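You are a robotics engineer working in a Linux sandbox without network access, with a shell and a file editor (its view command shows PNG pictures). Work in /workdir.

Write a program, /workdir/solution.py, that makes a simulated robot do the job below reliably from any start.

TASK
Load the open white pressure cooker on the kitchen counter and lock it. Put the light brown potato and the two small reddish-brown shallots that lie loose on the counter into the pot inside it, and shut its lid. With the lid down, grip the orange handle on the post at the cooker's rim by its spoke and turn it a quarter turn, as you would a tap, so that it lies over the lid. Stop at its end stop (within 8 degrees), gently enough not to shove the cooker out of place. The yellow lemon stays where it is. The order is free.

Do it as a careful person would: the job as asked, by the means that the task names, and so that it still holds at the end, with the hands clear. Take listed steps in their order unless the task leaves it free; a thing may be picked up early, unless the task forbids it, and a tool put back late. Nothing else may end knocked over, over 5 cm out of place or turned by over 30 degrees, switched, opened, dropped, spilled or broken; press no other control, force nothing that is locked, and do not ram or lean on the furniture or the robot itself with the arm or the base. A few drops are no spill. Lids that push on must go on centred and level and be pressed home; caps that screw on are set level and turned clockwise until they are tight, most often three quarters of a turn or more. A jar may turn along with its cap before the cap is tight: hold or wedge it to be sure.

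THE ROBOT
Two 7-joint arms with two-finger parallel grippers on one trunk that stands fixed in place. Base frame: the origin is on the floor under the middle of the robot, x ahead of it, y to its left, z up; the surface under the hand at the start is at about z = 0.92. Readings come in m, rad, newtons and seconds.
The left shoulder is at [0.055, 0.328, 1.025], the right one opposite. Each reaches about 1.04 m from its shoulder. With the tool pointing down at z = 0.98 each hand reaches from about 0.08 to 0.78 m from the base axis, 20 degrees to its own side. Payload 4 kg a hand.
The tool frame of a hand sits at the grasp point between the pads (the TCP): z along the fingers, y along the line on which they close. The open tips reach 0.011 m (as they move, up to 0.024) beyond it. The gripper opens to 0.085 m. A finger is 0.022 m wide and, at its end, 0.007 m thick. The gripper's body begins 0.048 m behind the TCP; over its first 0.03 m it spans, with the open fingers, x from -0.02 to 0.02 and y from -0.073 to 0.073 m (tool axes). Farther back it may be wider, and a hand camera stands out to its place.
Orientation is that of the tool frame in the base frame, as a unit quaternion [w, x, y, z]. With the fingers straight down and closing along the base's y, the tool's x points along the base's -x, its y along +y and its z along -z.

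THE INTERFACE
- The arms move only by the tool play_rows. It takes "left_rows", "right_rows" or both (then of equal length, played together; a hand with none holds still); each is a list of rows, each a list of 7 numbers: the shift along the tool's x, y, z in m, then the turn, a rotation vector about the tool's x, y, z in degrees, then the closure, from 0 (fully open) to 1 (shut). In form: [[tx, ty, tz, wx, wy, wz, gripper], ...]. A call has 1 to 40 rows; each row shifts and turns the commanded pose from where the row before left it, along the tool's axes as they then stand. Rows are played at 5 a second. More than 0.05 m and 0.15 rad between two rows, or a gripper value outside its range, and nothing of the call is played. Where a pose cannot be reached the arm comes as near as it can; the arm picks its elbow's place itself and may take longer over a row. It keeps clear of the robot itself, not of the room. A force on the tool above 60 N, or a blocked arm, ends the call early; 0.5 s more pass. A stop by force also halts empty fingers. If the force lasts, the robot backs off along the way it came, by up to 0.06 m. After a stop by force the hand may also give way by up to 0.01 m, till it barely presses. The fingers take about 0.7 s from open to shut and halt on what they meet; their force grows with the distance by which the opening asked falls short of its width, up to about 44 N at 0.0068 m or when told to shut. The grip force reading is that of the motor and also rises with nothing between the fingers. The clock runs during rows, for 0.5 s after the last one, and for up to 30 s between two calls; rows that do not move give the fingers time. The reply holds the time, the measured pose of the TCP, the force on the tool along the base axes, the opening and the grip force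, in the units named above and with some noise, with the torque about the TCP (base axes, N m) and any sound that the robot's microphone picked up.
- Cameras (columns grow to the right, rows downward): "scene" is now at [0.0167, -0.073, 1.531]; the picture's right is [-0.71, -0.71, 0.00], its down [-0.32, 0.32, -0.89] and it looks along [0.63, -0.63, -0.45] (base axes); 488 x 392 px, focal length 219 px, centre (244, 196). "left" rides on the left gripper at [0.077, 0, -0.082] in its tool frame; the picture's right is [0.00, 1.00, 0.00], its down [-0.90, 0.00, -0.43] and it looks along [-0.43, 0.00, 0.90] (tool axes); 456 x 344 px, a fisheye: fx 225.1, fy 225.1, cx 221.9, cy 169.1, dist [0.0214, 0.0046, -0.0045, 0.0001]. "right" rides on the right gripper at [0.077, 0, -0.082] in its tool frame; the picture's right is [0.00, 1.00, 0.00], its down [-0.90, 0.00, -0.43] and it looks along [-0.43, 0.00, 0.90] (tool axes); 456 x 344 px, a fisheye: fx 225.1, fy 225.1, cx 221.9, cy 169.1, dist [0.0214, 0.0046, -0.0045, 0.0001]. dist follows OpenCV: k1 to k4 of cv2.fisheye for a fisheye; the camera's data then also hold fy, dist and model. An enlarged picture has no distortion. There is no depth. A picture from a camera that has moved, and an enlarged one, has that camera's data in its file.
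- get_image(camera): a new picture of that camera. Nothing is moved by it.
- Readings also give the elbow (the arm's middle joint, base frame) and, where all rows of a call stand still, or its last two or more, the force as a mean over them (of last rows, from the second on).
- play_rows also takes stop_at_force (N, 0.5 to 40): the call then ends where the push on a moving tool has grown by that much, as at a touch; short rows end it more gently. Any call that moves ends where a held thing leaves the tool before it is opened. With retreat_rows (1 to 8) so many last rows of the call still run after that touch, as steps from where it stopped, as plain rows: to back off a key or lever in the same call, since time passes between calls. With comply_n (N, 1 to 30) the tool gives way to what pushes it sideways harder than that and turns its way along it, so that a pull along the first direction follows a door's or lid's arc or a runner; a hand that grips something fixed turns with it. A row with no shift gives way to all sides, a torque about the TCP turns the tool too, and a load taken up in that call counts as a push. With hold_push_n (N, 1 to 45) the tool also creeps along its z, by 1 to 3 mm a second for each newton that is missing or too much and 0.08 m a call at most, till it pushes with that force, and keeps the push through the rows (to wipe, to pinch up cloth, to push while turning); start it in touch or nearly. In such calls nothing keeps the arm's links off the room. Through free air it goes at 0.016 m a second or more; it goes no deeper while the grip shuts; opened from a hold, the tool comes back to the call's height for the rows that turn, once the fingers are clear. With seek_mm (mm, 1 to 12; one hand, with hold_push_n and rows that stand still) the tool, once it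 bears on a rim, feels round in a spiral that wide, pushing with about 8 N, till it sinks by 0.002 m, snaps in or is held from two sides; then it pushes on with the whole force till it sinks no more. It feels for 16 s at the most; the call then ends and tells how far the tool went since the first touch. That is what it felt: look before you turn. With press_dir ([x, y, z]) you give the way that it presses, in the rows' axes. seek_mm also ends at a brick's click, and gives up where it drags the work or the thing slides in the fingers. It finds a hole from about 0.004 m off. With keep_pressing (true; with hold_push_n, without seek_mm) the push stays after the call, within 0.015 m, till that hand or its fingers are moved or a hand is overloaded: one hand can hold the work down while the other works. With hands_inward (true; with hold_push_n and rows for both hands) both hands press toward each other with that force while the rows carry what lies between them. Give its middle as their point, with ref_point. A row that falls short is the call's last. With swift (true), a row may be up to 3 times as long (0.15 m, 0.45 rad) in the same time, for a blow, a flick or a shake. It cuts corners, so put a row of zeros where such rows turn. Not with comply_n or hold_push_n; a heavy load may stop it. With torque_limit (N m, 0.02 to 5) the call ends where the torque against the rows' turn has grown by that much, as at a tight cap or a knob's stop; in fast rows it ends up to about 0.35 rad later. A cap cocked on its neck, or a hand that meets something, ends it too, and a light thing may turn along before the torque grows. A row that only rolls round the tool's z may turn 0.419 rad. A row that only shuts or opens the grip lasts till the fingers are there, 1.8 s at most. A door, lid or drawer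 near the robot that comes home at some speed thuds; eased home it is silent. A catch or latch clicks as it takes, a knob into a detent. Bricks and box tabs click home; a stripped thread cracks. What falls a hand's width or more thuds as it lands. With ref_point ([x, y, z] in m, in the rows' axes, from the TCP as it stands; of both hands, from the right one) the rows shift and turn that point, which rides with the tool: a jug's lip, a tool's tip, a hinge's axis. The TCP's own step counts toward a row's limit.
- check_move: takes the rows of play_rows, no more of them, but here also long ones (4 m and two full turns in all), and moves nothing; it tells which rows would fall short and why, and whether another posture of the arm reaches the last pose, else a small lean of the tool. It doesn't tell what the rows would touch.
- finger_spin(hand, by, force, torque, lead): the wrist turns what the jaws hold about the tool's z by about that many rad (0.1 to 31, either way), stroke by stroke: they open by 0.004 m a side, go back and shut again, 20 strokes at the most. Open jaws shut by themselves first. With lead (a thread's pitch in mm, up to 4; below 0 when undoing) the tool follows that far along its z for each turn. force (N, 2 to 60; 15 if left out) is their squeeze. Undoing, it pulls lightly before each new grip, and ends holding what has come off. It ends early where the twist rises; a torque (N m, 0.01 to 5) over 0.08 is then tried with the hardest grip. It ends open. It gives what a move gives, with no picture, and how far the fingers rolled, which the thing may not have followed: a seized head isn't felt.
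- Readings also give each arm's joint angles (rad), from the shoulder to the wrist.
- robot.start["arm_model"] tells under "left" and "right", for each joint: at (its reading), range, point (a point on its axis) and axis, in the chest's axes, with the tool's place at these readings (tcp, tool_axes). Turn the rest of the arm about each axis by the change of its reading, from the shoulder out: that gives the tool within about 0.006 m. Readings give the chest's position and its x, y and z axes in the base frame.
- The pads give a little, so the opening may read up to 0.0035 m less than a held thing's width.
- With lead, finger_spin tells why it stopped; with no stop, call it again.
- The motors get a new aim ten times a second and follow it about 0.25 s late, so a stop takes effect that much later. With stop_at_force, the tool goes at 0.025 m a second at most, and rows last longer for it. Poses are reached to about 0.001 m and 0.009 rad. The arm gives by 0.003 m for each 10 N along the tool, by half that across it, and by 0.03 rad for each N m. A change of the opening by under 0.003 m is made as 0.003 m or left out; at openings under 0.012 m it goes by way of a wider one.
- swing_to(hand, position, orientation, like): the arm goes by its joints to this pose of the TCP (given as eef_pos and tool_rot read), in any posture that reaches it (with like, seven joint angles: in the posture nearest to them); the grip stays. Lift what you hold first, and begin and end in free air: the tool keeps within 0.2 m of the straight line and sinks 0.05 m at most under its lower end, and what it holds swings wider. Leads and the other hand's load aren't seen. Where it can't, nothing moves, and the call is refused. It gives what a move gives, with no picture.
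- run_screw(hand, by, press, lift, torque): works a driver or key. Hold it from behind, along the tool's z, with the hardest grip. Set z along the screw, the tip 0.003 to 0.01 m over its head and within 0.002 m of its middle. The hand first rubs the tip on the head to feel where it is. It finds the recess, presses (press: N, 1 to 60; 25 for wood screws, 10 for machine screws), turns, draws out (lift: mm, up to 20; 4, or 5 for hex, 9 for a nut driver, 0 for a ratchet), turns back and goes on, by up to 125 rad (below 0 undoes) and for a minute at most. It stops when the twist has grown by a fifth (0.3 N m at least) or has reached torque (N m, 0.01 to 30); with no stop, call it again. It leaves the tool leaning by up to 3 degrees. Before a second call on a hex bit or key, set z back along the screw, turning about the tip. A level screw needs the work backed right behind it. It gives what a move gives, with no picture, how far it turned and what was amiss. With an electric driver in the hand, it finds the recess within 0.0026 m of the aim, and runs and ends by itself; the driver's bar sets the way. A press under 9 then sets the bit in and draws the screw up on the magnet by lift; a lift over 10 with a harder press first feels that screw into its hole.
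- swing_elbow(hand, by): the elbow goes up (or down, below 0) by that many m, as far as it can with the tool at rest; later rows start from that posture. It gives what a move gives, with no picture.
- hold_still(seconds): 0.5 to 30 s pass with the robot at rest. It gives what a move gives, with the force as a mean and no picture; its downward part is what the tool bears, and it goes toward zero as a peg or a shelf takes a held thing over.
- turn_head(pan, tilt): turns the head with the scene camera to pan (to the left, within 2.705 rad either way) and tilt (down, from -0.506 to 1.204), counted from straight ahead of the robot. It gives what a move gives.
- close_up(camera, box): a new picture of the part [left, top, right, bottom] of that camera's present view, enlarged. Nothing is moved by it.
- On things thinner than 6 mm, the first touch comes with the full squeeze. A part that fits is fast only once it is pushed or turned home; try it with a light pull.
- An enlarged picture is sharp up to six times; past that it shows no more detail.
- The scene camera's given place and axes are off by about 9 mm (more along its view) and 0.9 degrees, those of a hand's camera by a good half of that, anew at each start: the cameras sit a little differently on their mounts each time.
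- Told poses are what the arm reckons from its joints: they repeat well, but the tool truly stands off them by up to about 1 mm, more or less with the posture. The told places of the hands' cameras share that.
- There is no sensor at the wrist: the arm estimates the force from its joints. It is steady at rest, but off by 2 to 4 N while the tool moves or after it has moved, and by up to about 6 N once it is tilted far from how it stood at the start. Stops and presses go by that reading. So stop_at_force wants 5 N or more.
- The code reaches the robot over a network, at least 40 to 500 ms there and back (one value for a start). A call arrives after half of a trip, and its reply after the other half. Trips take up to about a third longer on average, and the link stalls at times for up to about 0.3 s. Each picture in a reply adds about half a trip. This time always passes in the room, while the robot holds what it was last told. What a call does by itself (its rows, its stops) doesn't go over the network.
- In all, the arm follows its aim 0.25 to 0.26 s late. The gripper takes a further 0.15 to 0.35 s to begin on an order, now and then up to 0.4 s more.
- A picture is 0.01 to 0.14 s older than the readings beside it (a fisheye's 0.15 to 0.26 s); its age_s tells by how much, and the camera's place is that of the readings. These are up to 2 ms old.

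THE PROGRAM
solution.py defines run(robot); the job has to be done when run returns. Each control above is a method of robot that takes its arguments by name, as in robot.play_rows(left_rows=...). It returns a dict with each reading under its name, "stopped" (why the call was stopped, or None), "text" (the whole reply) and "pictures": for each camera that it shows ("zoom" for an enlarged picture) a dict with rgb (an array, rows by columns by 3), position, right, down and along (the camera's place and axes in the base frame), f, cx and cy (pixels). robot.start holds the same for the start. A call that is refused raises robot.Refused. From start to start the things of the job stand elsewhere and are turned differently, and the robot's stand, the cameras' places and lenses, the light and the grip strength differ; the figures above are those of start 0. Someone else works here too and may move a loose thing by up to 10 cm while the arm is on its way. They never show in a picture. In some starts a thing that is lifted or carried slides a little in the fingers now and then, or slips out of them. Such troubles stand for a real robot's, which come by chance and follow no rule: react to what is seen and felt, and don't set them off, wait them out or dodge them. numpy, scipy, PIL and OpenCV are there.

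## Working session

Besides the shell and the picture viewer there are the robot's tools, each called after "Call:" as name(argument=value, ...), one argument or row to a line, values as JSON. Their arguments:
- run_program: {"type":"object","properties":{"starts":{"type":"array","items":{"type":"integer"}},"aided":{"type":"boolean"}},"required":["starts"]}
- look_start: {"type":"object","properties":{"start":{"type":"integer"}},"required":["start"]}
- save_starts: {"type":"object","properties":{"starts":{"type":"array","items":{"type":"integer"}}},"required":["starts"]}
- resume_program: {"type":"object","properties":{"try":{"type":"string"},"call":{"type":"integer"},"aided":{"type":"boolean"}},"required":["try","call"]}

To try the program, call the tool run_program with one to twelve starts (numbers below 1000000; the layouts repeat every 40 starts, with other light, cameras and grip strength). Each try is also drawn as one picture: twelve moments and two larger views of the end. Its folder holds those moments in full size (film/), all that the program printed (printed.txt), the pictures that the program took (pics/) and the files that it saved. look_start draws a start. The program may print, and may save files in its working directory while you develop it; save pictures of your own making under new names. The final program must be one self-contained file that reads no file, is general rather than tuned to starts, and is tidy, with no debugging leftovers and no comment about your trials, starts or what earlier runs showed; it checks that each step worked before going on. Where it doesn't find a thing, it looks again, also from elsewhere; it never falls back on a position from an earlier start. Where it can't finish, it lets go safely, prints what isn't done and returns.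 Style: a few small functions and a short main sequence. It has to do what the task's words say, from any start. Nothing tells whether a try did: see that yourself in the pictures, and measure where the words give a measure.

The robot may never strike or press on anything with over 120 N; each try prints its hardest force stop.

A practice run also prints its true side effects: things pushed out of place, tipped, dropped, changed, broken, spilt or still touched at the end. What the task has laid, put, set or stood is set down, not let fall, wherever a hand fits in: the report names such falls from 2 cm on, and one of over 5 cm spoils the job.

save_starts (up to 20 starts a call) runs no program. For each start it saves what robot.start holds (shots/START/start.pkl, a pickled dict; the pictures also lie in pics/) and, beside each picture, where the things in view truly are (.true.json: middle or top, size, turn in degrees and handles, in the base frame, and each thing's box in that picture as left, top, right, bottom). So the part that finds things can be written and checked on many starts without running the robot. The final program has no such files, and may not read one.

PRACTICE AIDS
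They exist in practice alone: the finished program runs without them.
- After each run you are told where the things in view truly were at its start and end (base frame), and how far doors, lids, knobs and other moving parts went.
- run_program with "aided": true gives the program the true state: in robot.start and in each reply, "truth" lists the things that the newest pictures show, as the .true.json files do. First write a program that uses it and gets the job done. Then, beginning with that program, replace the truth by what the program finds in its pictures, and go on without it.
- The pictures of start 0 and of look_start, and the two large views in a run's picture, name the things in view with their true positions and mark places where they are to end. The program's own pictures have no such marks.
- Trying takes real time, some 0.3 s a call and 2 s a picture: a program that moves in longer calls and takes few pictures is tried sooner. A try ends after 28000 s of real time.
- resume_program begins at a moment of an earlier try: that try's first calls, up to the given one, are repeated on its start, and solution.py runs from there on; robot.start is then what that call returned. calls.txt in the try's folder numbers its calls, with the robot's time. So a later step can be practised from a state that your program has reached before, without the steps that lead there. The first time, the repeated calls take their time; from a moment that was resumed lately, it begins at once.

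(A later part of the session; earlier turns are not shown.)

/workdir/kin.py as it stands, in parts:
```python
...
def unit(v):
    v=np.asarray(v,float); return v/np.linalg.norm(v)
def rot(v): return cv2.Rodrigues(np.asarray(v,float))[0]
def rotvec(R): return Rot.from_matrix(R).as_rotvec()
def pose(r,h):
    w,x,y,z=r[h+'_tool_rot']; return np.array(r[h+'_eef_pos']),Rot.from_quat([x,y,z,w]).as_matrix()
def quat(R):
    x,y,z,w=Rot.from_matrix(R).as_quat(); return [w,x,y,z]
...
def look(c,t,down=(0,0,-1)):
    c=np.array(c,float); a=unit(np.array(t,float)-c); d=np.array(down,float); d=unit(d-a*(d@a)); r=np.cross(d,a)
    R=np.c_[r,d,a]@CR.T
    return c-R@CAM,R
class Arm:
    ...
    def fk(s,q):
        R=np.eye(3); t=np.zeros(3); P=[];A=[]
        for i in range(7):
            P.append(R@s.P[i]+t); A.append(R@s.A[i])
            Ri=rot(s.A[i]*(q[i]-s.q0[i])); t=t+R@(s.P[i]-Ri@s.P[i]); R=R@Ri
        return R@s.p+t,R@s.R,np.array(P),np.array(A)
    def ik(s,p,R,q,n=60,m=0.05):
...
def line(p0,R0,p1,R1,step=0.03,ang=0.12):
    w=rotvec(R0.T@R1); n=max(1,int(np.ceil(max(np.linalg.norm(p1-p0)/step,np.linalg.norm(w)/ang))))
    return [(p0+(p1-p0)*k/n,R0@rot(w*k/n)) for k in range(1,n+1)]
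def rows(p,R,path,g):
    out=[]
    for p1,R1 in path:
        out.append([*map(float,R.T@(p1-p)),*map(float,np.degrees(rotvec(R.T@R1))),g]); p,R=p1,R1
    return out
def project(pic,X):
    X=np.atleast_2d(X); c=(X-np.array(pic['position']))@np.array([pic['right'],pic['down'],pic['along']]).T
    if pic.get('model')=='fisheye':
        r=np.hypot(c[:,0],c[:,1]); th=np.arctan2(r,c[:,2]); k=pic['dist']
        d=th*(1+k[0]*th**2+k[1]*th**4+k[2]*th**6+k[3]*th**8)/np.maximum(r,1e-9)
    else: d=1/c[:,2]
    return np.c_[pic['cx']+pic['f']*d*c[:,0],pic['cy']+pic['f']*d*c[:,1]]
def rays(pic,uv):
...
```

Call:
run_program(
  starts=[0],
  aided=true,
)

```text
start 0: the program ran to its end; ended at 36 s after 30 calls; force stops 0; side effects: none; picture: runs/005_start0/film.png
truly, at the start (base frame, m): potato middle [0.79, -0.401, 0.942], turned 164.0 degrees; cooker pot middle [0.566, -0.707, 1.041], turned 135.0 degrees; shallot middle [0.302, -0.493, 0.934], turned 102.0 degrees; shallot middle [0.56, -0.318, 0.934], turned -165.0 degrees; pressure cooker lid middle [0.491, -0.782, 1.304], turned to 64.9 degrees (shut 0.0, open 85.0); pressure cooker lid lock middle [0.429, -0.6, 1.183], turned to 0.0 degrees (shut 0.0, open 90.0); lemon middle [0.686, -0.224, 0.944]; pressure cooker middle [0.563, -0.71, 1.032], turned 135.0 degrees
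truly, at the end (base frame, m): potato middle [0.79, -0.401, 0.942], turned 164.0 degrees; cooker pot middle [0.566, -0.707, 1.041], turned 135.0 degrees; shallot middle [0.302, -0.493, 0.934], turned 102.0 degrees; shallot middle [0.56, -0.318, 0.934], turned -165.0 degrees; pressure cooker lid middle [0.491, -0.782, 1.304], turned to 64.9 degrees (shut 0.0, open 85.0); pressure cooker lid lock middle [0.429, -0.6, 1.183], turned to 0.0 degrees (shut 0.0, open 90.0); pressure cooker programme dial middle [0.697, -0.576, 1.045], turned to 0.0 degrees (shut 0.0, open 210.0); pressure cooker start button middle [0.688, -0.584, 0.998], slid to -0.0 (shut 0.0, open 0.002); pressure cooker middle [0.563, -0.71, 1.032], turned 135.0 degrees
truly, parts that move: pressure cooker lid turns from 0 (shut) to 85 (open) degrees: 64.9 at the start, 64.9 to 64.9 on the way, 64.9 at the end; pressure cooker lid lock turns from 0 (shut) to 90 (open) degrees: 0 at the start, 0 to 0 on the way, 0 at the end; pressure cooker programme dial turns from 0 (shut) to 210 (open) degrees: 0 at the start, 0 to 0 on the way, 0 at the end; pressure cooker steam valve slides from 0 (shut) to 20 (open) mm: 0 at the start, 0 to 0 on the way, 0 at the end; pressure cooker start button slides from 0 (shut) to 2 (open) mm: -0 at the start, -0 to -0 on the way, -0 at the end
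right None [0.0001 0.0004 0.    ] 0.006 [2.613, -0.63, 1.491, 1.279, 0.658, 1.857, 2.211] [0.2749, -0.4429, 1.3681]
left None [-0.0556  0.2153 -0.0384] 1.789 [-2.946, -0.382, -2.527, 1.314, -0.546, 2.049, -3.063] [0.2139, 0.282, 1.414]
right None [-0.0015  0.0006 -0.0021] 0.473 [2.693, -0.85, 1.164, 1.297, 0.895, 2.051, 3.063] [0.345, -0.4572, 1.3068]
right None [0.0002 0.0003 0.001 ] 0.007 [2.648, -0.412, 1.897, 1.276, 0.396, 1.719, 0.904] [0.21, -0.395, 1.4131]
left None [ 0.0685  0.0582 -0.1232] 1.8 [-2.946, -0.384, -2.524, 1.318, -0.552, 2.054, -3.06] [0.215, 0.282, 1.4139]
right None [ 0.0056  0.0125 -0.0214] 0.07 [2.906, -0.164, 2.744, 0.93, 0.073, 2.051, 1.016] [0.129, -0.3279, 1.4401]
right None [ 0.0037  0.0537 -0.0226] 0.584 [2.178, 0.681, 2.798, 1.902, -0.082, 0.653, 0.197] [-0.0771, -0.101, 1.3507]
right None [0.0007 0.0005 0.0005] 0.005 [1.145, 0.463, 3.042, 1.864, -1.433, 1.304, 1.356] [0.154, -0.1659, 1.4011]
right None [-0.0014 -0.0004 -0.0012] 0.009 [0.78, 1.018, 2.723, 1.258, -0.925, 1.559, 0.009] [0.3282, -0.0901, 1.244]
right None [-0.0519  0.0007  0.0003] 0.218 [0.368, 0.862, 2.347, 0.239, -0.773, 2.016, -0.794] [0.367, -0.2289, 1.295]
right None [-0.0878  0.0239  0.1282] 0.516 [0.283, 0.969, 2.335, 0.113, -0.737, 2.068, -0.946] [0.3999, -0.2478, 1.2589]
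```

```bash
cd /workdir; cat > mont.py <<'E'
import sys,glob
from PIL import Image, ImageDraw
def mont(files,out,cols=4,scale=1.0):
    ims=[Image.open(f).convert('RGB') for f in files]
    ims=[i.resize((int(i.width*scale),int(i.height*scale)),Image.LANCZOS) for i in ims]
    w=max(i.width for i in ims); h=max(i.height for i in ims)
    im=Image.new('RGB',(w*min(cols,len(ims)),h*((len(ims)+cols-1)//cols)))
    for k,(i,f) in enumerate(zip(ims,files)):
        ImageDraw.Draw(i).text((3,3),'/'.join(f.split('/')[-3::2]),fill=(255,0,0)); im.paste(i,((k%cols)*w,(k//cols)*h))
    im.save(out)
if __name__=='__main__':
    mont(sys.argv[3:],'/workdir/view/m.png',int(sys.argv[1]),float(sys.argv[2]))
E
ls runs/005_start0/pics/*.png; python3 mont.py 3 1 $(ls runs/005_start0/pics/*zoom.png | tail -5) $(ls runs/005_start0/pics/*right.png | tail -2|head -1)
```

```text
runs/005_start0/pics/000_left.png
runs/005_start0/pics/000_right.png
runs/005_start0/pics/000_scene.png
runs/005_start0/pics/003_left.png
runs/005_start0/pics/004_zoom.png
runs/005_start0/pics/007_left.png
runs/005_start0/pics/008_zoom.png
runs/005_start0/pics/010_left.png
runs/005_start0/pics/011_zoom.png
runs/005_start0/pics/014_left.png
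runs/005_start0/pics/015_zoom.png
runs/005_start0/pics/020_right.png
runs/005_start0/pics/021_zoom.png
runs/005_start0/pics/024_right.png
runs/005_start0/pics/025_zoom.png
runs/005_start0/pics/027_right.png
runs/005_start0/pics/028_zoom.png
runs/005_start0/pics/031_right.png
runs/005_start0/pics/032_zoom.png
runs/005_start0/pics/034_right.png
runs/005_start0/pics/035_zoom.png
```

View /workdir/view/m.png

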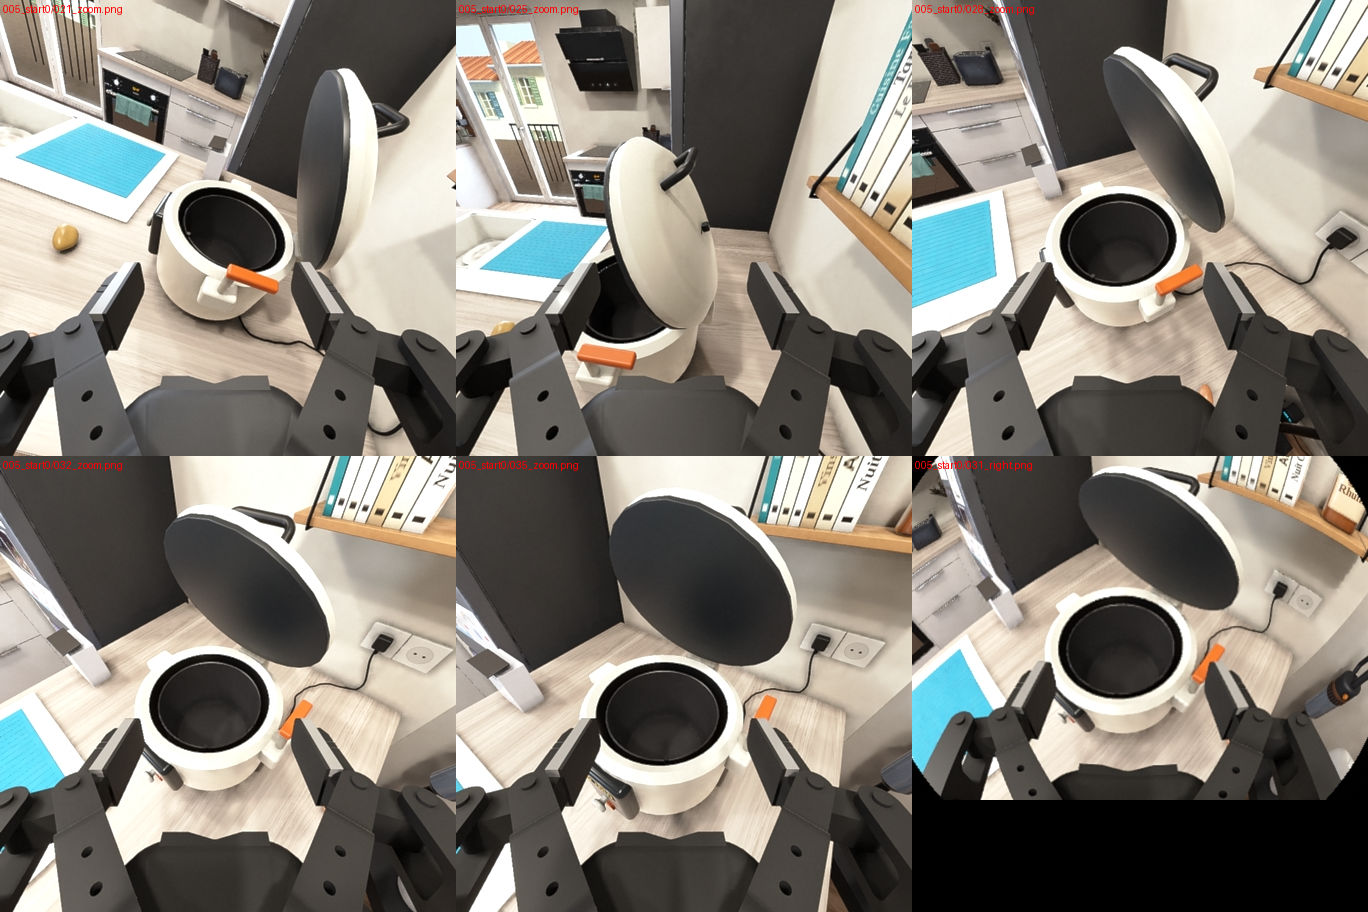

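```bash
cd /workdir; cat > main.py <<'E'
def run(robot):
    s=robot.start; r=s
    arms={h:Arm(s,h) for h in ('left','right')}
    rng=np.random.default_rng(0)
    def swing(h,p1,R1):
        nonlocal r
        a=arms[h]; q0=np.array(r[h+'_joint angles']); c=[]
        for k in range(40):
            q,ok=a.ik(p1,R1,q0 if k==0 else rng.uniform(a.lo,a.hi),m=0.08)
            if ok:
                P=a.fk(q)[2]
                c.append((np.abs(q-q0).sum()*0.1+max(0,1.25-P[3][2])*10+(max(0,-0.5-P[3][1])*10),q))
        c.sort(key=lambda x:x[0])
        for _,q in c[:5]:
            try:
                r=robot.swing_to(hand=h,position=list(map(float,p1)),orientation=quat(R1),like=list(map(float,q))); break
            except robot.Refused as e: print(e)
        p,R=pose(r,h); print(h,len(c),r['stopped'],np.round(p-p1,4),round(np.linalg.norm(rotvec(R.T@R1)),3),r[h+'_joint angles'],np.round(c[0][1],2) if c else None,r[h+'_elbow'])
    def go(h,p1,R1):
        nonlocal r
        p,R=pose(r,h); rw=rows(p,R,line(p,R,p1,R1),0)
        for i in range(0,len(rw),40):
            r=robot.play_rows(**{h+'_rows':rw[i:i+40]})
        p,R=pose(r,h); print(h,r['stopped'],np.round(p-p1,4),round(np.linalg.norm(rotvec(R.T@R1)),3),r[h+'_joint angles'],r[h+'_elbow'])
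    def snap(h,X,rad):
        pic=robot.get_image(camera=h)['pictures'][h]
        for x,d in zip(X,rad):
            c=project(pic,np.array(x))[0]; w=pic['f']*d/np.linalg.norm(np.array(x)-pic['position'])
            try: robot.close_up(camera=h,box=[int(max(0,c[0]-w)),int(max(0,c[1]-w)),int(min(455,c[0]+w)),int(min(343,c[1]+w))])
            except robot.Refused as e: print(e)
    D=np.diag([-1.,1,-1]); H=np.array([0.45,-0.2,1.15])
    go('right',H,D)
    swing('left',*look((0.45,0.3,1.24),(0.45,-0.2,1.2)))
    snap('left',[H+[0,0,0.1]],[0.15])
    go('right',H,rot([0,0,-np.pi/2])@D)
    snap('left',[H+[0,0,0.1]],[0.15])
    r=robot.play_rows(right_rows=[[0,0,0,0,0,0,0.62]])
    snap('left',[H+[0,0,0.1]],[0.15])
    C=np.array([0.566,-0.707,0]); u=unit([1,1,0]); v=unit([-1,1,0]); z=np.array([0,0,1.])
    W=lambda a,b,c:C+a*u+b*v+c*z
    lock=W(-0.02,0.172,1.18); hd=W(-0.123,0,1.421)
    for c,t in [(W(-0.03,0.45,1.3),W(-0.03,0,1.24)),(W(-0.15,0.42,1.42),W(-0.1,0,1.28)),(W(0.05,0.3,1.45),W(0,0.05,1.12)),(W(0.25,0.25,1.35),W(0,0,1.17)),(W(0.3,0.3,1.2),W(0,0,1.15))]:
        swing('right',*look(c,t)); snap('right',[lock,hd,W(0,0,1.14),W(-0.09,0,1.3)],[0.06,0.08,0.19,0.19])
E
cat kin.py main.py > solution.py
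```

```text
(no output)
```

Call:
run_program(
  starts=[0],
)

```text
start 0: the program ran to its end; ended at 32 s after 51 calls; force stops 0; side effects: none; picture: runs/006_start0/film.png
truly, at the start (base frame, m): potato middle [0.79, -0.401, 0.942], turned 164.0 degrees; cooker pot middle [0.566, -0.707, 1.041], turned 135.0 degrees; shallot middle [0.302, -0.493, 0.934], turned 102.0 degrees; shallot middle [0.56, -0.318, 0.934], turned -165.0 degrees; pressure cooker lid middle [0.491, -0.782, 1.304], turned to 64.9 degrees (shut 0.0, open 85.0); pressure cooker lid lock middle [0.429, -0.6, 1.183], turned to 0.0 degrees (shut 0.0, open 90.0); lemon middle [0.686, -0.224, 0.944]; pressure cooker middle [0.563, -0.71, 1.032], turned 135.0 degrees
truly, at the end (base frame, m): potato middle [0.79, -0.401, 0.942], turned 164.0 degrees; cooker pot middle [0.566, -0.707, 1.041], turned 135.0 degrees; shallot middle [0.302, -0.493, 0.934], turned 102.0 degrees; shallot middle [0.56, -0.318, 0.934], turned -165.0 degrees; pressure cooker lid middle [0.491, -0.782, 1.304], turned to 64.9 degrees (shut 0.0, open 85.0); pressure cooker lid lock middle [0.429, -0.6, 1.183], turned to 0.0 degrees (shut 0.0, open 90.0); pressure cooker middle [0.563, -0.71, 1.032], turned 135.0 degrees; lemon middle [0.686, -0.224, 0.944]
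truly, parts that move: pressure cooker lid turns from 0 (shut) to 85 (open) degrees: 64.9 at the start, 64.9 to 64.9 on the way, 64.9 at the end; pressure cooker lid lock turns from 0 (shut) to 90 (open) degrees: 0 at the start, 0 to 0 on the way, 0 at the end; pressure cooker programme dial turns from 0 (shut) to 210 (open) degrees: 0 at the start, 0 to 0 on the way, 0 at the end
right None [ 0.0002 -0.0005  0.    ] 0.006 [2.609, -0.632, 1.487, 1.279, 0.658, 1.857, 2.213] [0.2749, -0.4439, 1.3681]
it found no way there; nothing moved
it found no way there; nothing moved
it found no way there; nothing moved
it found no way there; nothing moved
it found no way there; nothing moved
left 20 None [-0.0763  0.1396 -0.0685] 2.32 [-1.904, -0.367, -1.346, 1.569, -0.358, 1.649, -2.599] [-1.03  1.01 -1.09  1.92 -1.11  1.33  2.35] [0.102, 0.178, 1.415]
-52 is not a number from 0 to 456
right None [-0.0002 -0.0004  0.    ] 0.009 [2.634, -0.386, 1.923, 1.293, 0.367, 1.689, 0.93] [0.2, -0.392, 1.4172]
-52 is not a number from 0 to 456
-52 is not a number from 0 to 456
right 0 None [ 0.1511  0.2816 -0.1022] 2.68 [2.634, -0.386, 1.922, 1.295, 0.367, 1.689, 0.932] None [0.2, -0.392, 1.4172]
376 is not a number from 0 to 344
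467 is not a number from 0 to 344
388 is not a number from 0 to 344
it found no way there; nothing moved
it found no way there; nothing moved
it found no way there; nothing moved
it found no way there; nothing moved
it found no way there; nothing moved
right 21 None [ 0.2152  0.372  -0.2041] 2.549 [2.634, -0.386, 1.922, 1.295, 0.367, 1.689, 0.932] [-0.42 -0.96  0.35  2.35  0.09  0.01  0.19] [0.2, -0.392, 1.4172]
376 is not a number from 0 to 344
467 is not a number from 0 to 344
388 is not a number from 0 to 344
right 20 None [-0.0001  0.     -0.    ] 0.004 [2.066, 0.49, 2.512, 1.676, 0.347, 0.934, -0.693] [ 2.14  0.46  2.53  1.67  0.42  0.96 -0.76] [-0.0212, -0.1441, 1.394]
right 22 None [ 0.0002  0.0004 -0.    ] 0.005 [0.965, 0.89, 1.306, 1.267, 0.7, 1.361, -1.574] [ 0.99  0.98  1.48  1.26  0.53  1.29 -1.46] [0.2568, -0.064, 1.2848]
it found no way there; nothing moved
it found no way there; nothing moved
it found no way there; nothing moved
it found no way there; nothing moved
it found no way there; nothing moved
right 20 None [ 0.0002 -0.0479  0.1174] 0.351 [0.965, 0.89, 1.306, 1.267, 0.7, 1.361, -1.574] [ 0.57  0.94  0.25  1.43  1.38  1.96 -2.28] [0.2568, -0.064, 1.2848]
```

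```bash
cd /workdir; python3 - <<'E'
import re
s=open('main.py').read()
old=s[s.index("        for _,q in c[:5]:"):s.index("        p,R=pose(r,h); print(h,len(c)")]
new='''        for _,q in c[:20]:
            L=[a.fk(q0+(q-q0)*t) for t in np.linspace(0,1,30)]
            if min(l[0][2] for l in L)<1.08 or min(l[2][3:,2].min() for l in L)<1.05: continue
            if h=='right' and min(np.hypot(l[0][0]-0.566,l[0][1]+0.707) for l in L)<0.22: continue
            n=int(np.ceil(np.abs(q-q0).max()/0.7))
            try:
                for k in range(1,n+1):
                    qq=q0+(q-q0)*k/n; pp,RR=a.fk(qq)[:2]
                    r=robot.swing_to(hand=h,position=list(map(float,pp)),orientation=quat(RR),like=list(map(float,qq)))
                    print('  ',np.round(np.array(r[h+'_joint angles'])-qq,2))
                break
            except robot.Refused as e: print(e); q0=np.array(r[h+'_joint angles'])
'''
s=s.replace(old,new)
s=s.replace("(W(-0.03,0.45,1.3),W(-0.03,0,1.24)),(W(-0.15,0.42,1.42),W(-0.1,0,1.28)),(W(0.05,0.3,1.45),W(0,0.05,1.12)),(W(0.25,0.25,1.35),W(0,0,1.17)),(W(0.3,0.3,1.2),W(0,0,1.15))","(W(0.05,0.3,1.45),W(0,0.05,1.12)),(W(-0.15,0.36,1.45),W(-0.1,0,1.25)),(W(-0.05,0.38,1.3),W(-0.05,0,1.2)),(W(0.25,0.25,1.35),W(0,0,1.17)),(W(0.3,0.3,1.2),W(0,0,1.1))")
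s=s.replace("    swing('left',*look((0.45,0.3,1.24),(0.45,-0.2,1.2)))","    go('left',np.array([0.45,0.33,1.22]),D)\n    swing('left',*look((0.45,0.3,1.24),(0.45,-0.2,1.2)))")
open('main.py','w').write(s)
E
cat kin.py main.py > solution.py
```

```text
(no output)
```

Call:
run_program(
  starts=[0],
)

```text
start 0: the program ran to its end; ended at 64 s after 52 calls; force stops 0; side effects: none; picture: runs/007_start0/film.png
truly, at the start (base frame, m): potato middle [0.79, -0.401, 0.942], turned 164.0 degrees; cooker pot middle [0.566, -0.707, 1.041], turned 135.0 degrees; shallot middle [0.302, -0.493, 0.934], turned 102.0 degrees; shallot middle [0.56, -0.318, 0.934], turned -165.0 degrees; pressure cooker lid middle [0.491, -0.782, 1.304], turned to 64.9 degrees (shut 0.0, open 85.0); pressure cooker lid lock middle [0.429, -0.6, 1.183], turned to 0.0 degrees (shut 0.0, open 90.0); lemon middle [0.686, -0.224, 0.944]; pressure cooker middle [0.563, -0.71, 1.032], turned 135.0 degrees
truly, at the end (base frame, m): cooker pot middle [0.566, -0.707, 1.041], turned 135.0 degrees; shallot middle [0.302, -0.493, 0.934], turned 102.0 degrees; shallot middle [0.56, -0.318, 0.934], turned -165.0 degrees; pressure cooker lid middle [0.491, -0.782, 1.304], turned to 64.9 degrees (shut 0.0, open 85.0); pressure cooker lid lock middle [0.429, -0.6, 1.183], turned to 0.0 degrees (shut 0.0, open 90.0); pressure cooker programme dial middle [0.697, -0.576, 1.045], turned to 0.0 degrees (shut 0.0, open 210.0); pressure cooker middle [0.563, -0.71, 1.032], turned 135.0 degrees
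truly, parts that move: pressure cooker lid turns from 0 (shut) to 85 (open) degrees: 64.9 at the start, 64.9 to 64.9 on the way, 64.9 at the end; pressure cooker lid lock turns from 0 (shut) to 90 (open) degrees: 0 at the start, 0 to 0 on the way, 0 at the end; pressure cooker programme dial turns from 0 (shut) to 210 (open) degrees: 0 at the start, 0 to 0 on the way, 0 at the end; pressure cooker start button slides from 0 (shut) to 2 (open) mm: -0 at the start, -0 to -0 on the way, -0 at the end
right None [0.0001 0.0004 0.    ] 0.006 [2.613, -0.63, 1.491, 1.279, 0.658, 1.857, 2.211] [0.2749, -0.4429, 1.3681]
left None [-0.0003  0.0005 -0.0007] 0.002 [-2.426, -0.471, -1.644, 1.03, -0.524, 2.014, -2.615] [0.2011, 0.1909, 1.3969]
   [-0.03  0.05 -0.12 -0.    0.07 -0.04 -0.06]
   [-0.03 -0.01 -0.01 -0.   -0.01  0.01  0.01]
   [ 0.02  0.03 -0.04 -0.01  0.04 -0.03 -0.04]
   [ 0.01 -0.01  0.02 -0.   -0.01  0.01  0.01]
   [ 0.   -0.    0.01  0.   -0.    0.    0.01]
   [ 0. -0.  0. -0. -0.  0. -0.]
it found no way there; nothing moved
   [ 0.   -0.    0.01  0.   -0.    0.    0.  ]
   [-0.  0. -0.  0. -0. -0. -0.]
   [-0.01  0.   -0.01 -0.    0.   -0.01 -0.  ]
left 20 None [-0.0004  0.0003  0.0002] 0.003 [-0.555, 0.684, -0.251, 1.936, -1.388, 1.934, 2.541] [-1.03  1.01 -1.09  1.92 -1.11  1.33  2.35] [0.2821, 0.4741, 1.3518]
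right None [-0.0002 -0.0005  0.0004] 0.004 [2.655, -0.396, 1.934, 1.279, 0.374, 1.709, 0.929] [0.2049, -0.391, 1.4149]
   [-0.09  0.03 -0.04 -0.   -0.04  0.01  0.04]
   [ 0.11 -0.06 -0.04 -0.    0.14 -0.07 -0.12]
right 23 None [-0.0005 -0.0002  0.0008] 0.005 [1.471, 0.771, 2.583, 1.669, -0.473, 1.014, 0.021] [ 1.36  0.83  2.62  1.67 -0.61  1.08  0.14] [0.1059, -0.037, 1.3238]
right 22 None [ 0.1429  0.1135 -0.0234] 0.529 [1.471, 0.771, 2.583, 1.669, -0.473, 1.014, 0.021] [-0.39 -0.79  0.37  2.12  0.02  0.26  0.24] [0.1059, -0.037, 1.3238]
right 0 None [0.081  0.049  0.1053] 0.686 [1.471, 0.771, 2.583, 1.669, -0.473, 1.014, 0.021] None [0.1059, -0.037, 1.3238]
   [ 0.02 -0.02 -0.02  0.    0.04 -0.01 -0.03]
   [ 0.   -0.01 -0.01 -0.    0.01  0.   -0.01]
   [-0.   -0.   -0.01 -0.01  0.    0.01  0.  ]
right 22 None [0.0004 0.0002 0.0001] 0.003 [0.984, 0.979, 1.477, 1.258, 0.538, 1.302, -1.459] [ 0.99  0.98  1.48  1.26  0.53  1.29 -1.46] [0.265, -0.0419, 1.2541]
   [ 0.01 -0.    0.01  0.   -0.01 -0.01  0.01]
   [ 0.02  0.    0.04  0.   -0.02 -0.02 -0.  ]
right 18 None [-0.0003  0.0002 -0.0001] 0.005 [0.574, 0.906, 0.204, 1.4, 1.325, 1.941, -2.262] [ 0.55  0.91  0.17  1.4   1.34  1.96 -2.26] [0.342, -0.1539, 1.2829]
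```

```bash
cd /workdir; ls runs/007_start0/pics/*zoom.png | xargs -n1 basename | tr '\n' ' '; python3 mont.py 3 1.2 $(ls runs/007_start0/pics/*zoom.png | head -3)
```

```text
018_zoom.png 022_zoom.png 025_zoom.png 030_zoom.png 031_zoom.png 032_zoom.png 033_zoom.png 036_zoom.png 037_zoom.png 038_zoom.png 039_zoom.png 041_zoom.png 042_zoom.png 043_zoom.png 044_zoom.png 050_zoom.png 051_zoom.png 053_zoom.png 054_zoom.png 059_zoom.png 060_zoom.png 061_zoom.png 062_zoom.png 
```

View /workdir/view/m.png

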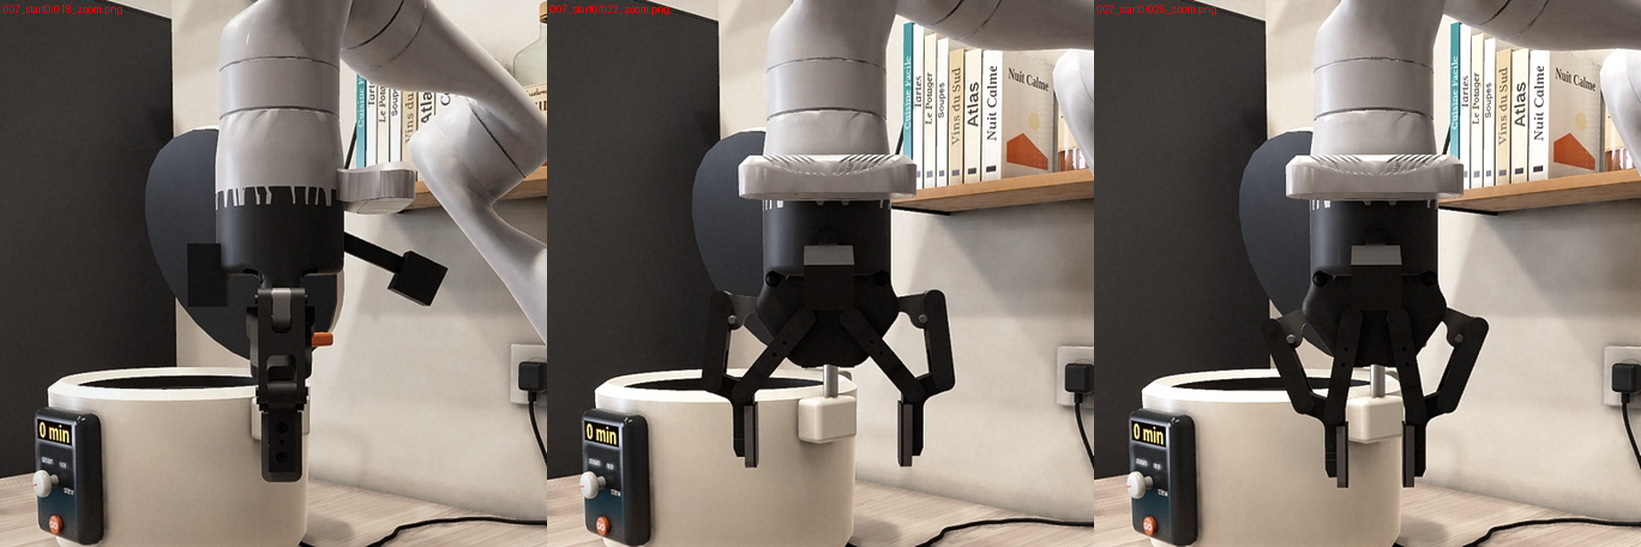

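```bash
cd /workdir; cat > dev.py <<'E'
import json,numpy as np,cv2
from PIL import Image
from kin import *
def load(f):
    p=json.load(open(f.replace('.png','.json'))); p['rgb']=np.array(Image.open(f).convert('RGB'))
    for k in ('position','right','down','along'): p[k]=np.array(p[k])
    return p
def onplane(pic,uv,n,d):
    r=rays(pic,uv); n=np.array(n,float); t=(d-pic['position']@n)/(r@n); return pic['position']+r*t[:,None]
E
python3 -c "
from dev import *
p=load('runs/007_start0/pics/018_zoom.png')
H=np.array([0.45,-0.2,1.15])
for n,uv in dict(tip=(281,481),tipL=(261,478),tipR=(302,478),camA=(448,265),camB=(430,305),camC=(410,248),camD=(388,285),stalk=(343,237),visA=(416,172),visB=(416,208),boxA=(187,244),boxB=(187,306),bodyL=(218,265),bodyR=(344,265),wrL=(216,160),wrR=(338,160),wL2=(221,40),fingL=(249,350),fingR=(316,350),palm=(280,290)).items():
    X=onplane(p,np.array(uv)/1.2,[0,1,0],-0.2)[0]-H; print(n,np.round([-X[0],-X[2]],3))
p=load('runs/007_start0/pics/022_zoom.png')
for n,uv,y in [('tipL',(752,467),0),('tipR',(905,466),0),('outL',(703,385),0),('outR',(955,385),0),('upL',(708,295),0),('upR',(946,295),0),('visL',(739,180),0.07),('visR',(917,180),0.07),('camL',(804,280),0.09),('camR',(855,280),0.09),('palm',(830,368),0)]:
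    X=onplane(p,(np.array(uv)-[547,0])/1.2,[0,1,0],-0.2+y)[0]-H; print(n,np.round([X[0],-X[2]],3))
p=load('runs/007_start0/pics/025_zoom.png')
for n,uv,y in [('tipL',(1350,487),0),('tipR',(1402,487),0),('tipLo',(1325,470),0),('outL',(1294,405),0),('outR',(1455,405),0),('upL',(1261,330),0),('upR',(1488,330),0)]:
    X=onplane(p,(np.array(uv)-[1094,0])/1.2,[0,1,0],-0.2+y)[0]-H; print(n,np.round([X[0],-X[2]],3))
"; P=runs/007_start0/pics; python3 mont.py 4 1 $P/030_zoom.png $P/031_zoom.png $P/032_zoom.png $P/033_zoom.png $P/059_zoom.png $P/060_zoom.png $P/061_zoom.png $P/053_zoom.png
```

```text
tip [0.004 0.018]
tipL [-0.008  0.016]
tipR [0.017 0.016]
camA [ 0.103 -0.112]
camB [ 0.093 -0.088]
camC [ 0.08  -0.122]
camD [ 0.067 -0.1  ]
stalk [ 0.041 -0.128]
visA [ 0.083 -0.166]
visB [ 0.083 -0.145]
boxA [-0.051 -0.124]
boxB [-0.052 -0.088]
bodyL [-0.033 -0.112]
bodyR [ 0.041 -0.112]
wrL [-0.034 -0.173]
wrR [ 0.037 -0.173]
wL2 [-0.031 -0.241]
fingL [-0.015 -0.062]
fingR [ 0.025 -0.062]
palm [ 0.004 -0.097]
tipL [0.042 0.008]
tipR [-0.051  0.007]
outL [ 0.071 -0.042]
outR [-0.08  -0.042]
upL [ 0.067 -0.095]
upR [-0.074 -0.096]
visL [ 0.042 -0.153]
visR [-0.048 -0.153]
camL [ 0.008 -0.102]
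camR [-0.016 -0.102]
palm [-0.005 -0.052]
tipL [0.011 0.02 ]
tipR [-0.021  0.02 ]
tipLo [0.026 0.01 ]
outL [ 0.044 -0.03 ]
outR [-0.052 -0.03 ]
upL [ 0.064 -0.075]
upR [-0.071 -0.075]
```

View /workdir/view/m.png

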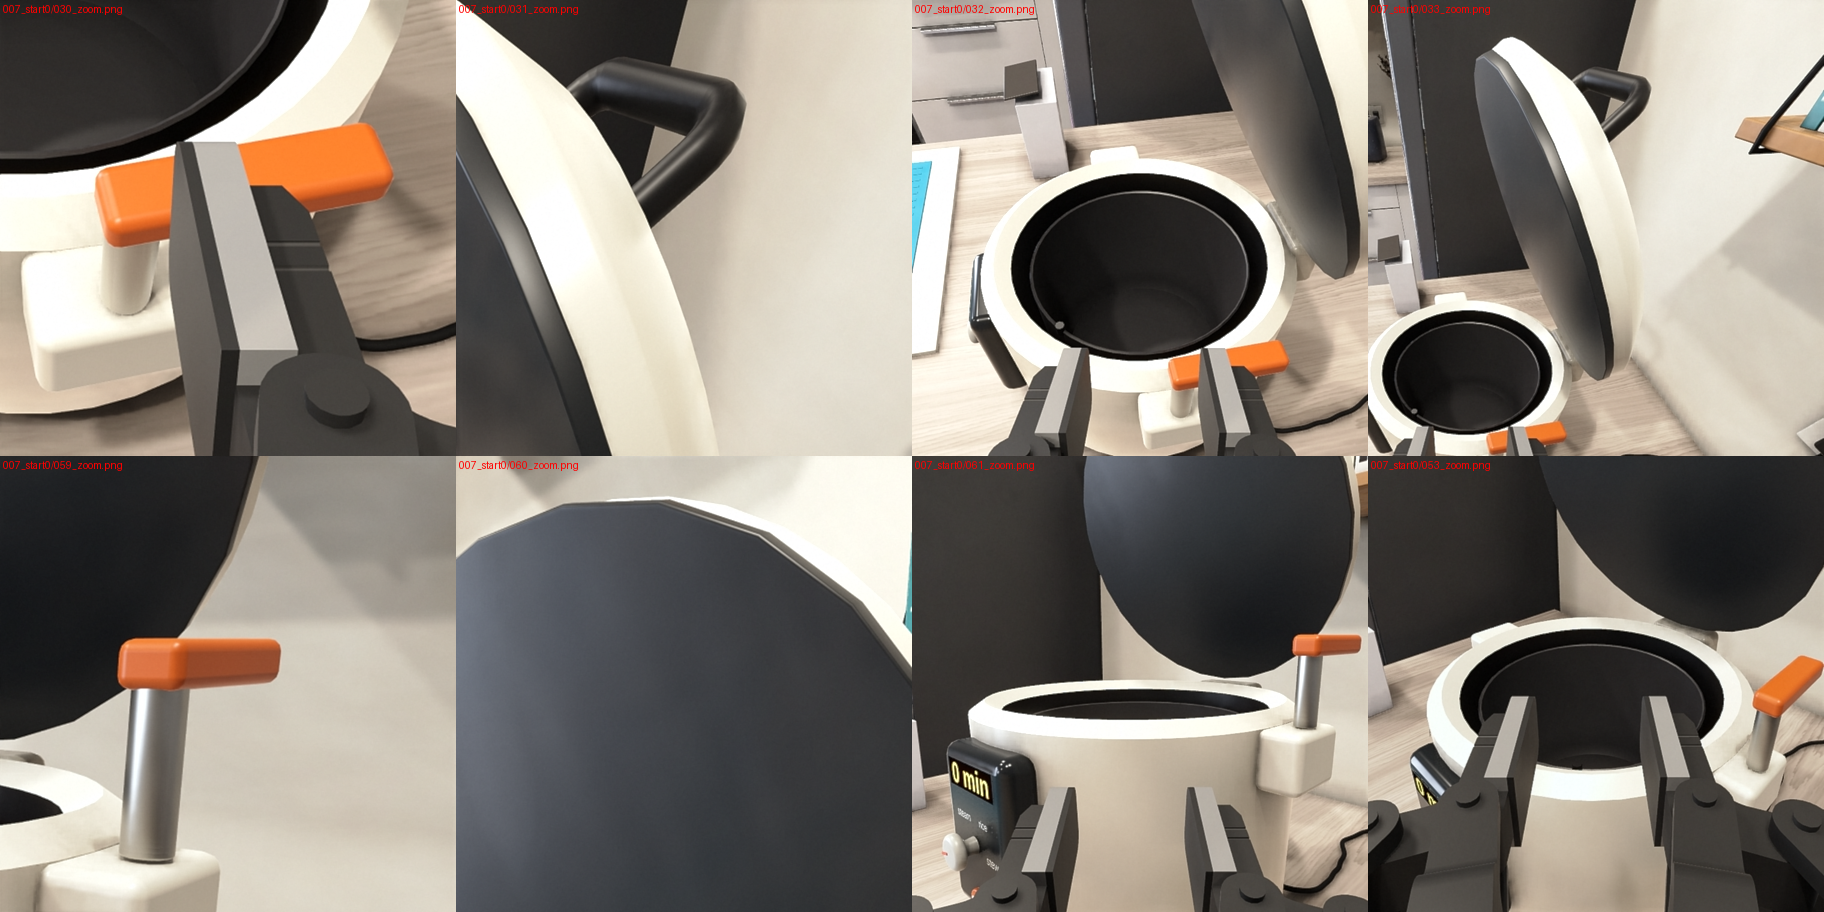

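```bash
cd /workdir; cat > fit0.py <<'E'
from dev import *
from scipy.ndimage import map_coordinates
C=np.array([0.566,-0.707,0]); u=unit([1,1,0]); v=unit([-1,1,0]); z=np.array([0,0,1.])
F=np.c_[u,v,z]
def W(x): return C+np.asarray(x)@F.T
def corr(pic,k):
    B=np.array([pic['right'],pic['down'],pic['along']]).T
    p=dict(pic); p['position']=pic['position']+B@k[:3]; B=B@rot(k[3:6]); p['right'],p['down'],p['along']=B.T; return p
def edges(pic,cen,e1,e2,rad,span,n=90,dark=70,bright=130):
    g=pic['rgb'].min(axis=2).astype(float); out=[]
    for a in np.linspace(0,2*np.pi,n,endpoint=False):
        d=e1*np.cos(a)+e2*np.sin(a); P=project(pic,[cen+rad*d,cen+rad*(d+0.02*np.cross(np.cross(e1,e2),d)),cen+1.05*rad*d])
        t=unit(P[1]-P[0]); nn=np.array([t[1],-t[0]]); nn*=np.sign(nn@(P[2]-P[0]))
        s=np.arange(-span,span+.1,0.5); Q=P[0]+s[:,None]*nn
        if Q.min()<1 or Q[:,0].max()>g.shape[1]-2 or Q[:,1].max()>g.shape[0]-2: continue
        val=map_coordinates(g,Q[:,::-1].T,order=1); gr=val[6:]-val[:-6]; i=np.argmax(gr)
        if val[i]>dark or val[i+6]<bright: continue
        m=(val[i]+val[i+6])/2; j=i+np.argmax(val[i:i+7]>m); f=(m-val[j-1])/(val[j]-val[j-1]); out.append(Q[j-1]+f*(Q[j]-Q[j-1]))
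    return np.array(out).reshape(-1,2)
files=[f'runs/005_start0/pics/{n}_zoom.png' for n in ('021','028','032','035')]+[f'runs/007_start0/pics/{n}_zoom.png' for n in ('032','061','053')]+['runs/004_start0/pics/008_zoom.png']
pics=[load(f) for f in files]
if __name__=='__main__':
    x=np.r_[np.zeros(6),0.566,-0.707,1.145,0.125]
    for span in (10,6,4,3):
        E=[edges(corr(p,x),x[6:9],u,v,x[9],span) for p in pics]
        def res(x):
            r=[]
            for p,e in zip(pics,E):
                q=corr(p,x); a=np.linspace(0,2*np.pi,721); c=project(q,x[6:9]+x[9]*(np.outer(np.cos(a),u)+np.outer(np.sin(a),v)))
                i=np.argmin(np.linalg.norm(e[:,None]-c[None,:-1],axis=2),axis=1); t=c[i+1]-c[i]; t/=np.linalg.norm(t,axis=1)[:,None]; d=e-c[i]
                r.append(d[:,0]*t[:,1]-d[:,1]*t[:,0])
            return np.r_[np.concatenate(r),x[:3]/0.005,x[3:6]/0.009]
        s=least_squares(res,x,loss='soft_l1',f_scale=0.5,x_scale=0.01); x=s.x
        print([len(e) for e in E],np.round(x,4),np.median(abs(s.fun)))
    print(np.sqrt(np.diag(np.linalg.inv(s.jac.T@s.jac))).round(4)*0.4)
    np.save('k0.npy',x[:6])
E
python3 fit0.py
```

```text
[81, 90, 90, 86, 87, 67, 72, 81] [ 3.7000e-03  5.9000e-03  1.8000e-03  1.0500e-02  2.0000e-03 -5.0000e-04
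  5.6530e-01 -7.0550e-01  1.1349e+00  1.2470e-01] 0.23024979051199218
[81, 90, 90, 86, 88, 71, 77, 81] [ 1.6000e-03  3.3000e-03 -2.0000e-03  5.0000e-03  5.2000e-03  1.0000e-03
  5.6630e-01 -7.0610e-01  1.1341e+00  1.2590e-01] 0.13825248514353422
[80, 90, 90, 86, 88, 57, 76, 80] [ 0.0012  0.0029 -0.0027  0.0038  0.0059  0.0014  0.5665 -0.7062  1.1339
  0.1262] 0.11536155982283079
[80, 90, 90, 86, 87, 53, 76, 80] [ 0.0012  0.003  -0.0029  0.0037  0.0057  0.0014  0.5665 -0.7062  1.1338
  0.1262] 0.11632158169963129
[0.00052 0.00032 0.00044 0.00048 0.00112 0.00068 0.00016 0.00012 0.0002
 0.00012]
```

```bash
cd /workdir; cat > fit1.py <<'E'
from fit0 import *
import sys
K=np.load('k0.npy')
C[:]=[0.5662,-0.7066,0]
def L(x,ang=64.9):
    x=np.atleast_2d(x); a=np.radians(ang)
    return W(np.c_[-0.165+x[:,0]*np.cos(a)-x[:,2]*np.sin(a),x[:,1],1.148+x[:,0]*np.sin(a)+x[:,2]*np.cos(a)])
def circ(c,r):
    a=np.linspace(0,2*np.pi,97); return np.array(c)+r*np.c_[np.cos(a),np.sin(a),0*a]
def box(lo,hi):
    P=np.array([[ (lo,hi)[i][0],(lo,hi)[j][1],(lo,hi)[k][2]] for i in (0,1) for j in (0,1) for k in (0,1)])
    return P[[0,1,3,2,0,4,5,1,5,7,3,7,6,2,6,4]]
def draw(f,curves,sc=2):
    p=corr(load(f),K); im=cv2.resize(p['rgb'],None,fx=sc,fy=sc,interpolation=cv2.INTER_CUBIC)
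    for i,c in enumerate(curves):
        cv2.polylines(im,[(((project(p,c)+.5)*sc-.5)*16).astype(np.int32)],False,[(255,0,0),(0,200,0),(0,100,255)][i%3],1,cv2.LINE_AA,4)
    return im
def tri(obs):
    A=np.zeros((3,3)); b=np.zeros(3)
    for f,uv in obs:
        p=corr(load(f),K); d=rays(p,uv)[0]; M=np.eye(3)-np.outer(d,d); A+=M; b+=M@p['position']
    return (np.linalg.solve(A,b)-C)@F
if __name__=='__main__':
    cur=[W(circ((0,0,1.134),0.126)),W(circ((0,0,1.134),0.142)),W(circ((0,0,1.127),0.11)),W(circ((0,0,0.96),0.10)),W(circ((0,0,1.124),0.151)),
      L(circ((0.165,0,-0.012),0.146)),L(circ((0.165,0,0.0),0.151)),L(circ((0.165,0,0.02),0.151)),L(circ((0.165,0,0.035),0.125)),
      L([[0.265,-0.06,0.03],[0.265,-0.045,0.0775],[0.265,0.045,0.0775],[0.265,0.06,0.03]]),W(box((-0.065,0.162,1.187),(0.01,0.182,1.199)))]
    fs=['runs/005_start0/pics/021_zoom.png','runs/005_start0/pics/025_zoom.png','runs/007_start0/pics/033_zoom.png','runs/007_start0/pics/032_zoom.png']
    ims=[draw(f,cur) for f in fs]
    Image.fromarray(np.vstack([np.hstack([ims[0][80:700],ims[1][200:820]]),np.hstack([ims[2][:800],ims[3][112:]])])).save('view/m.png')
E
python3 fit1.py
```

```text
(no output)
```

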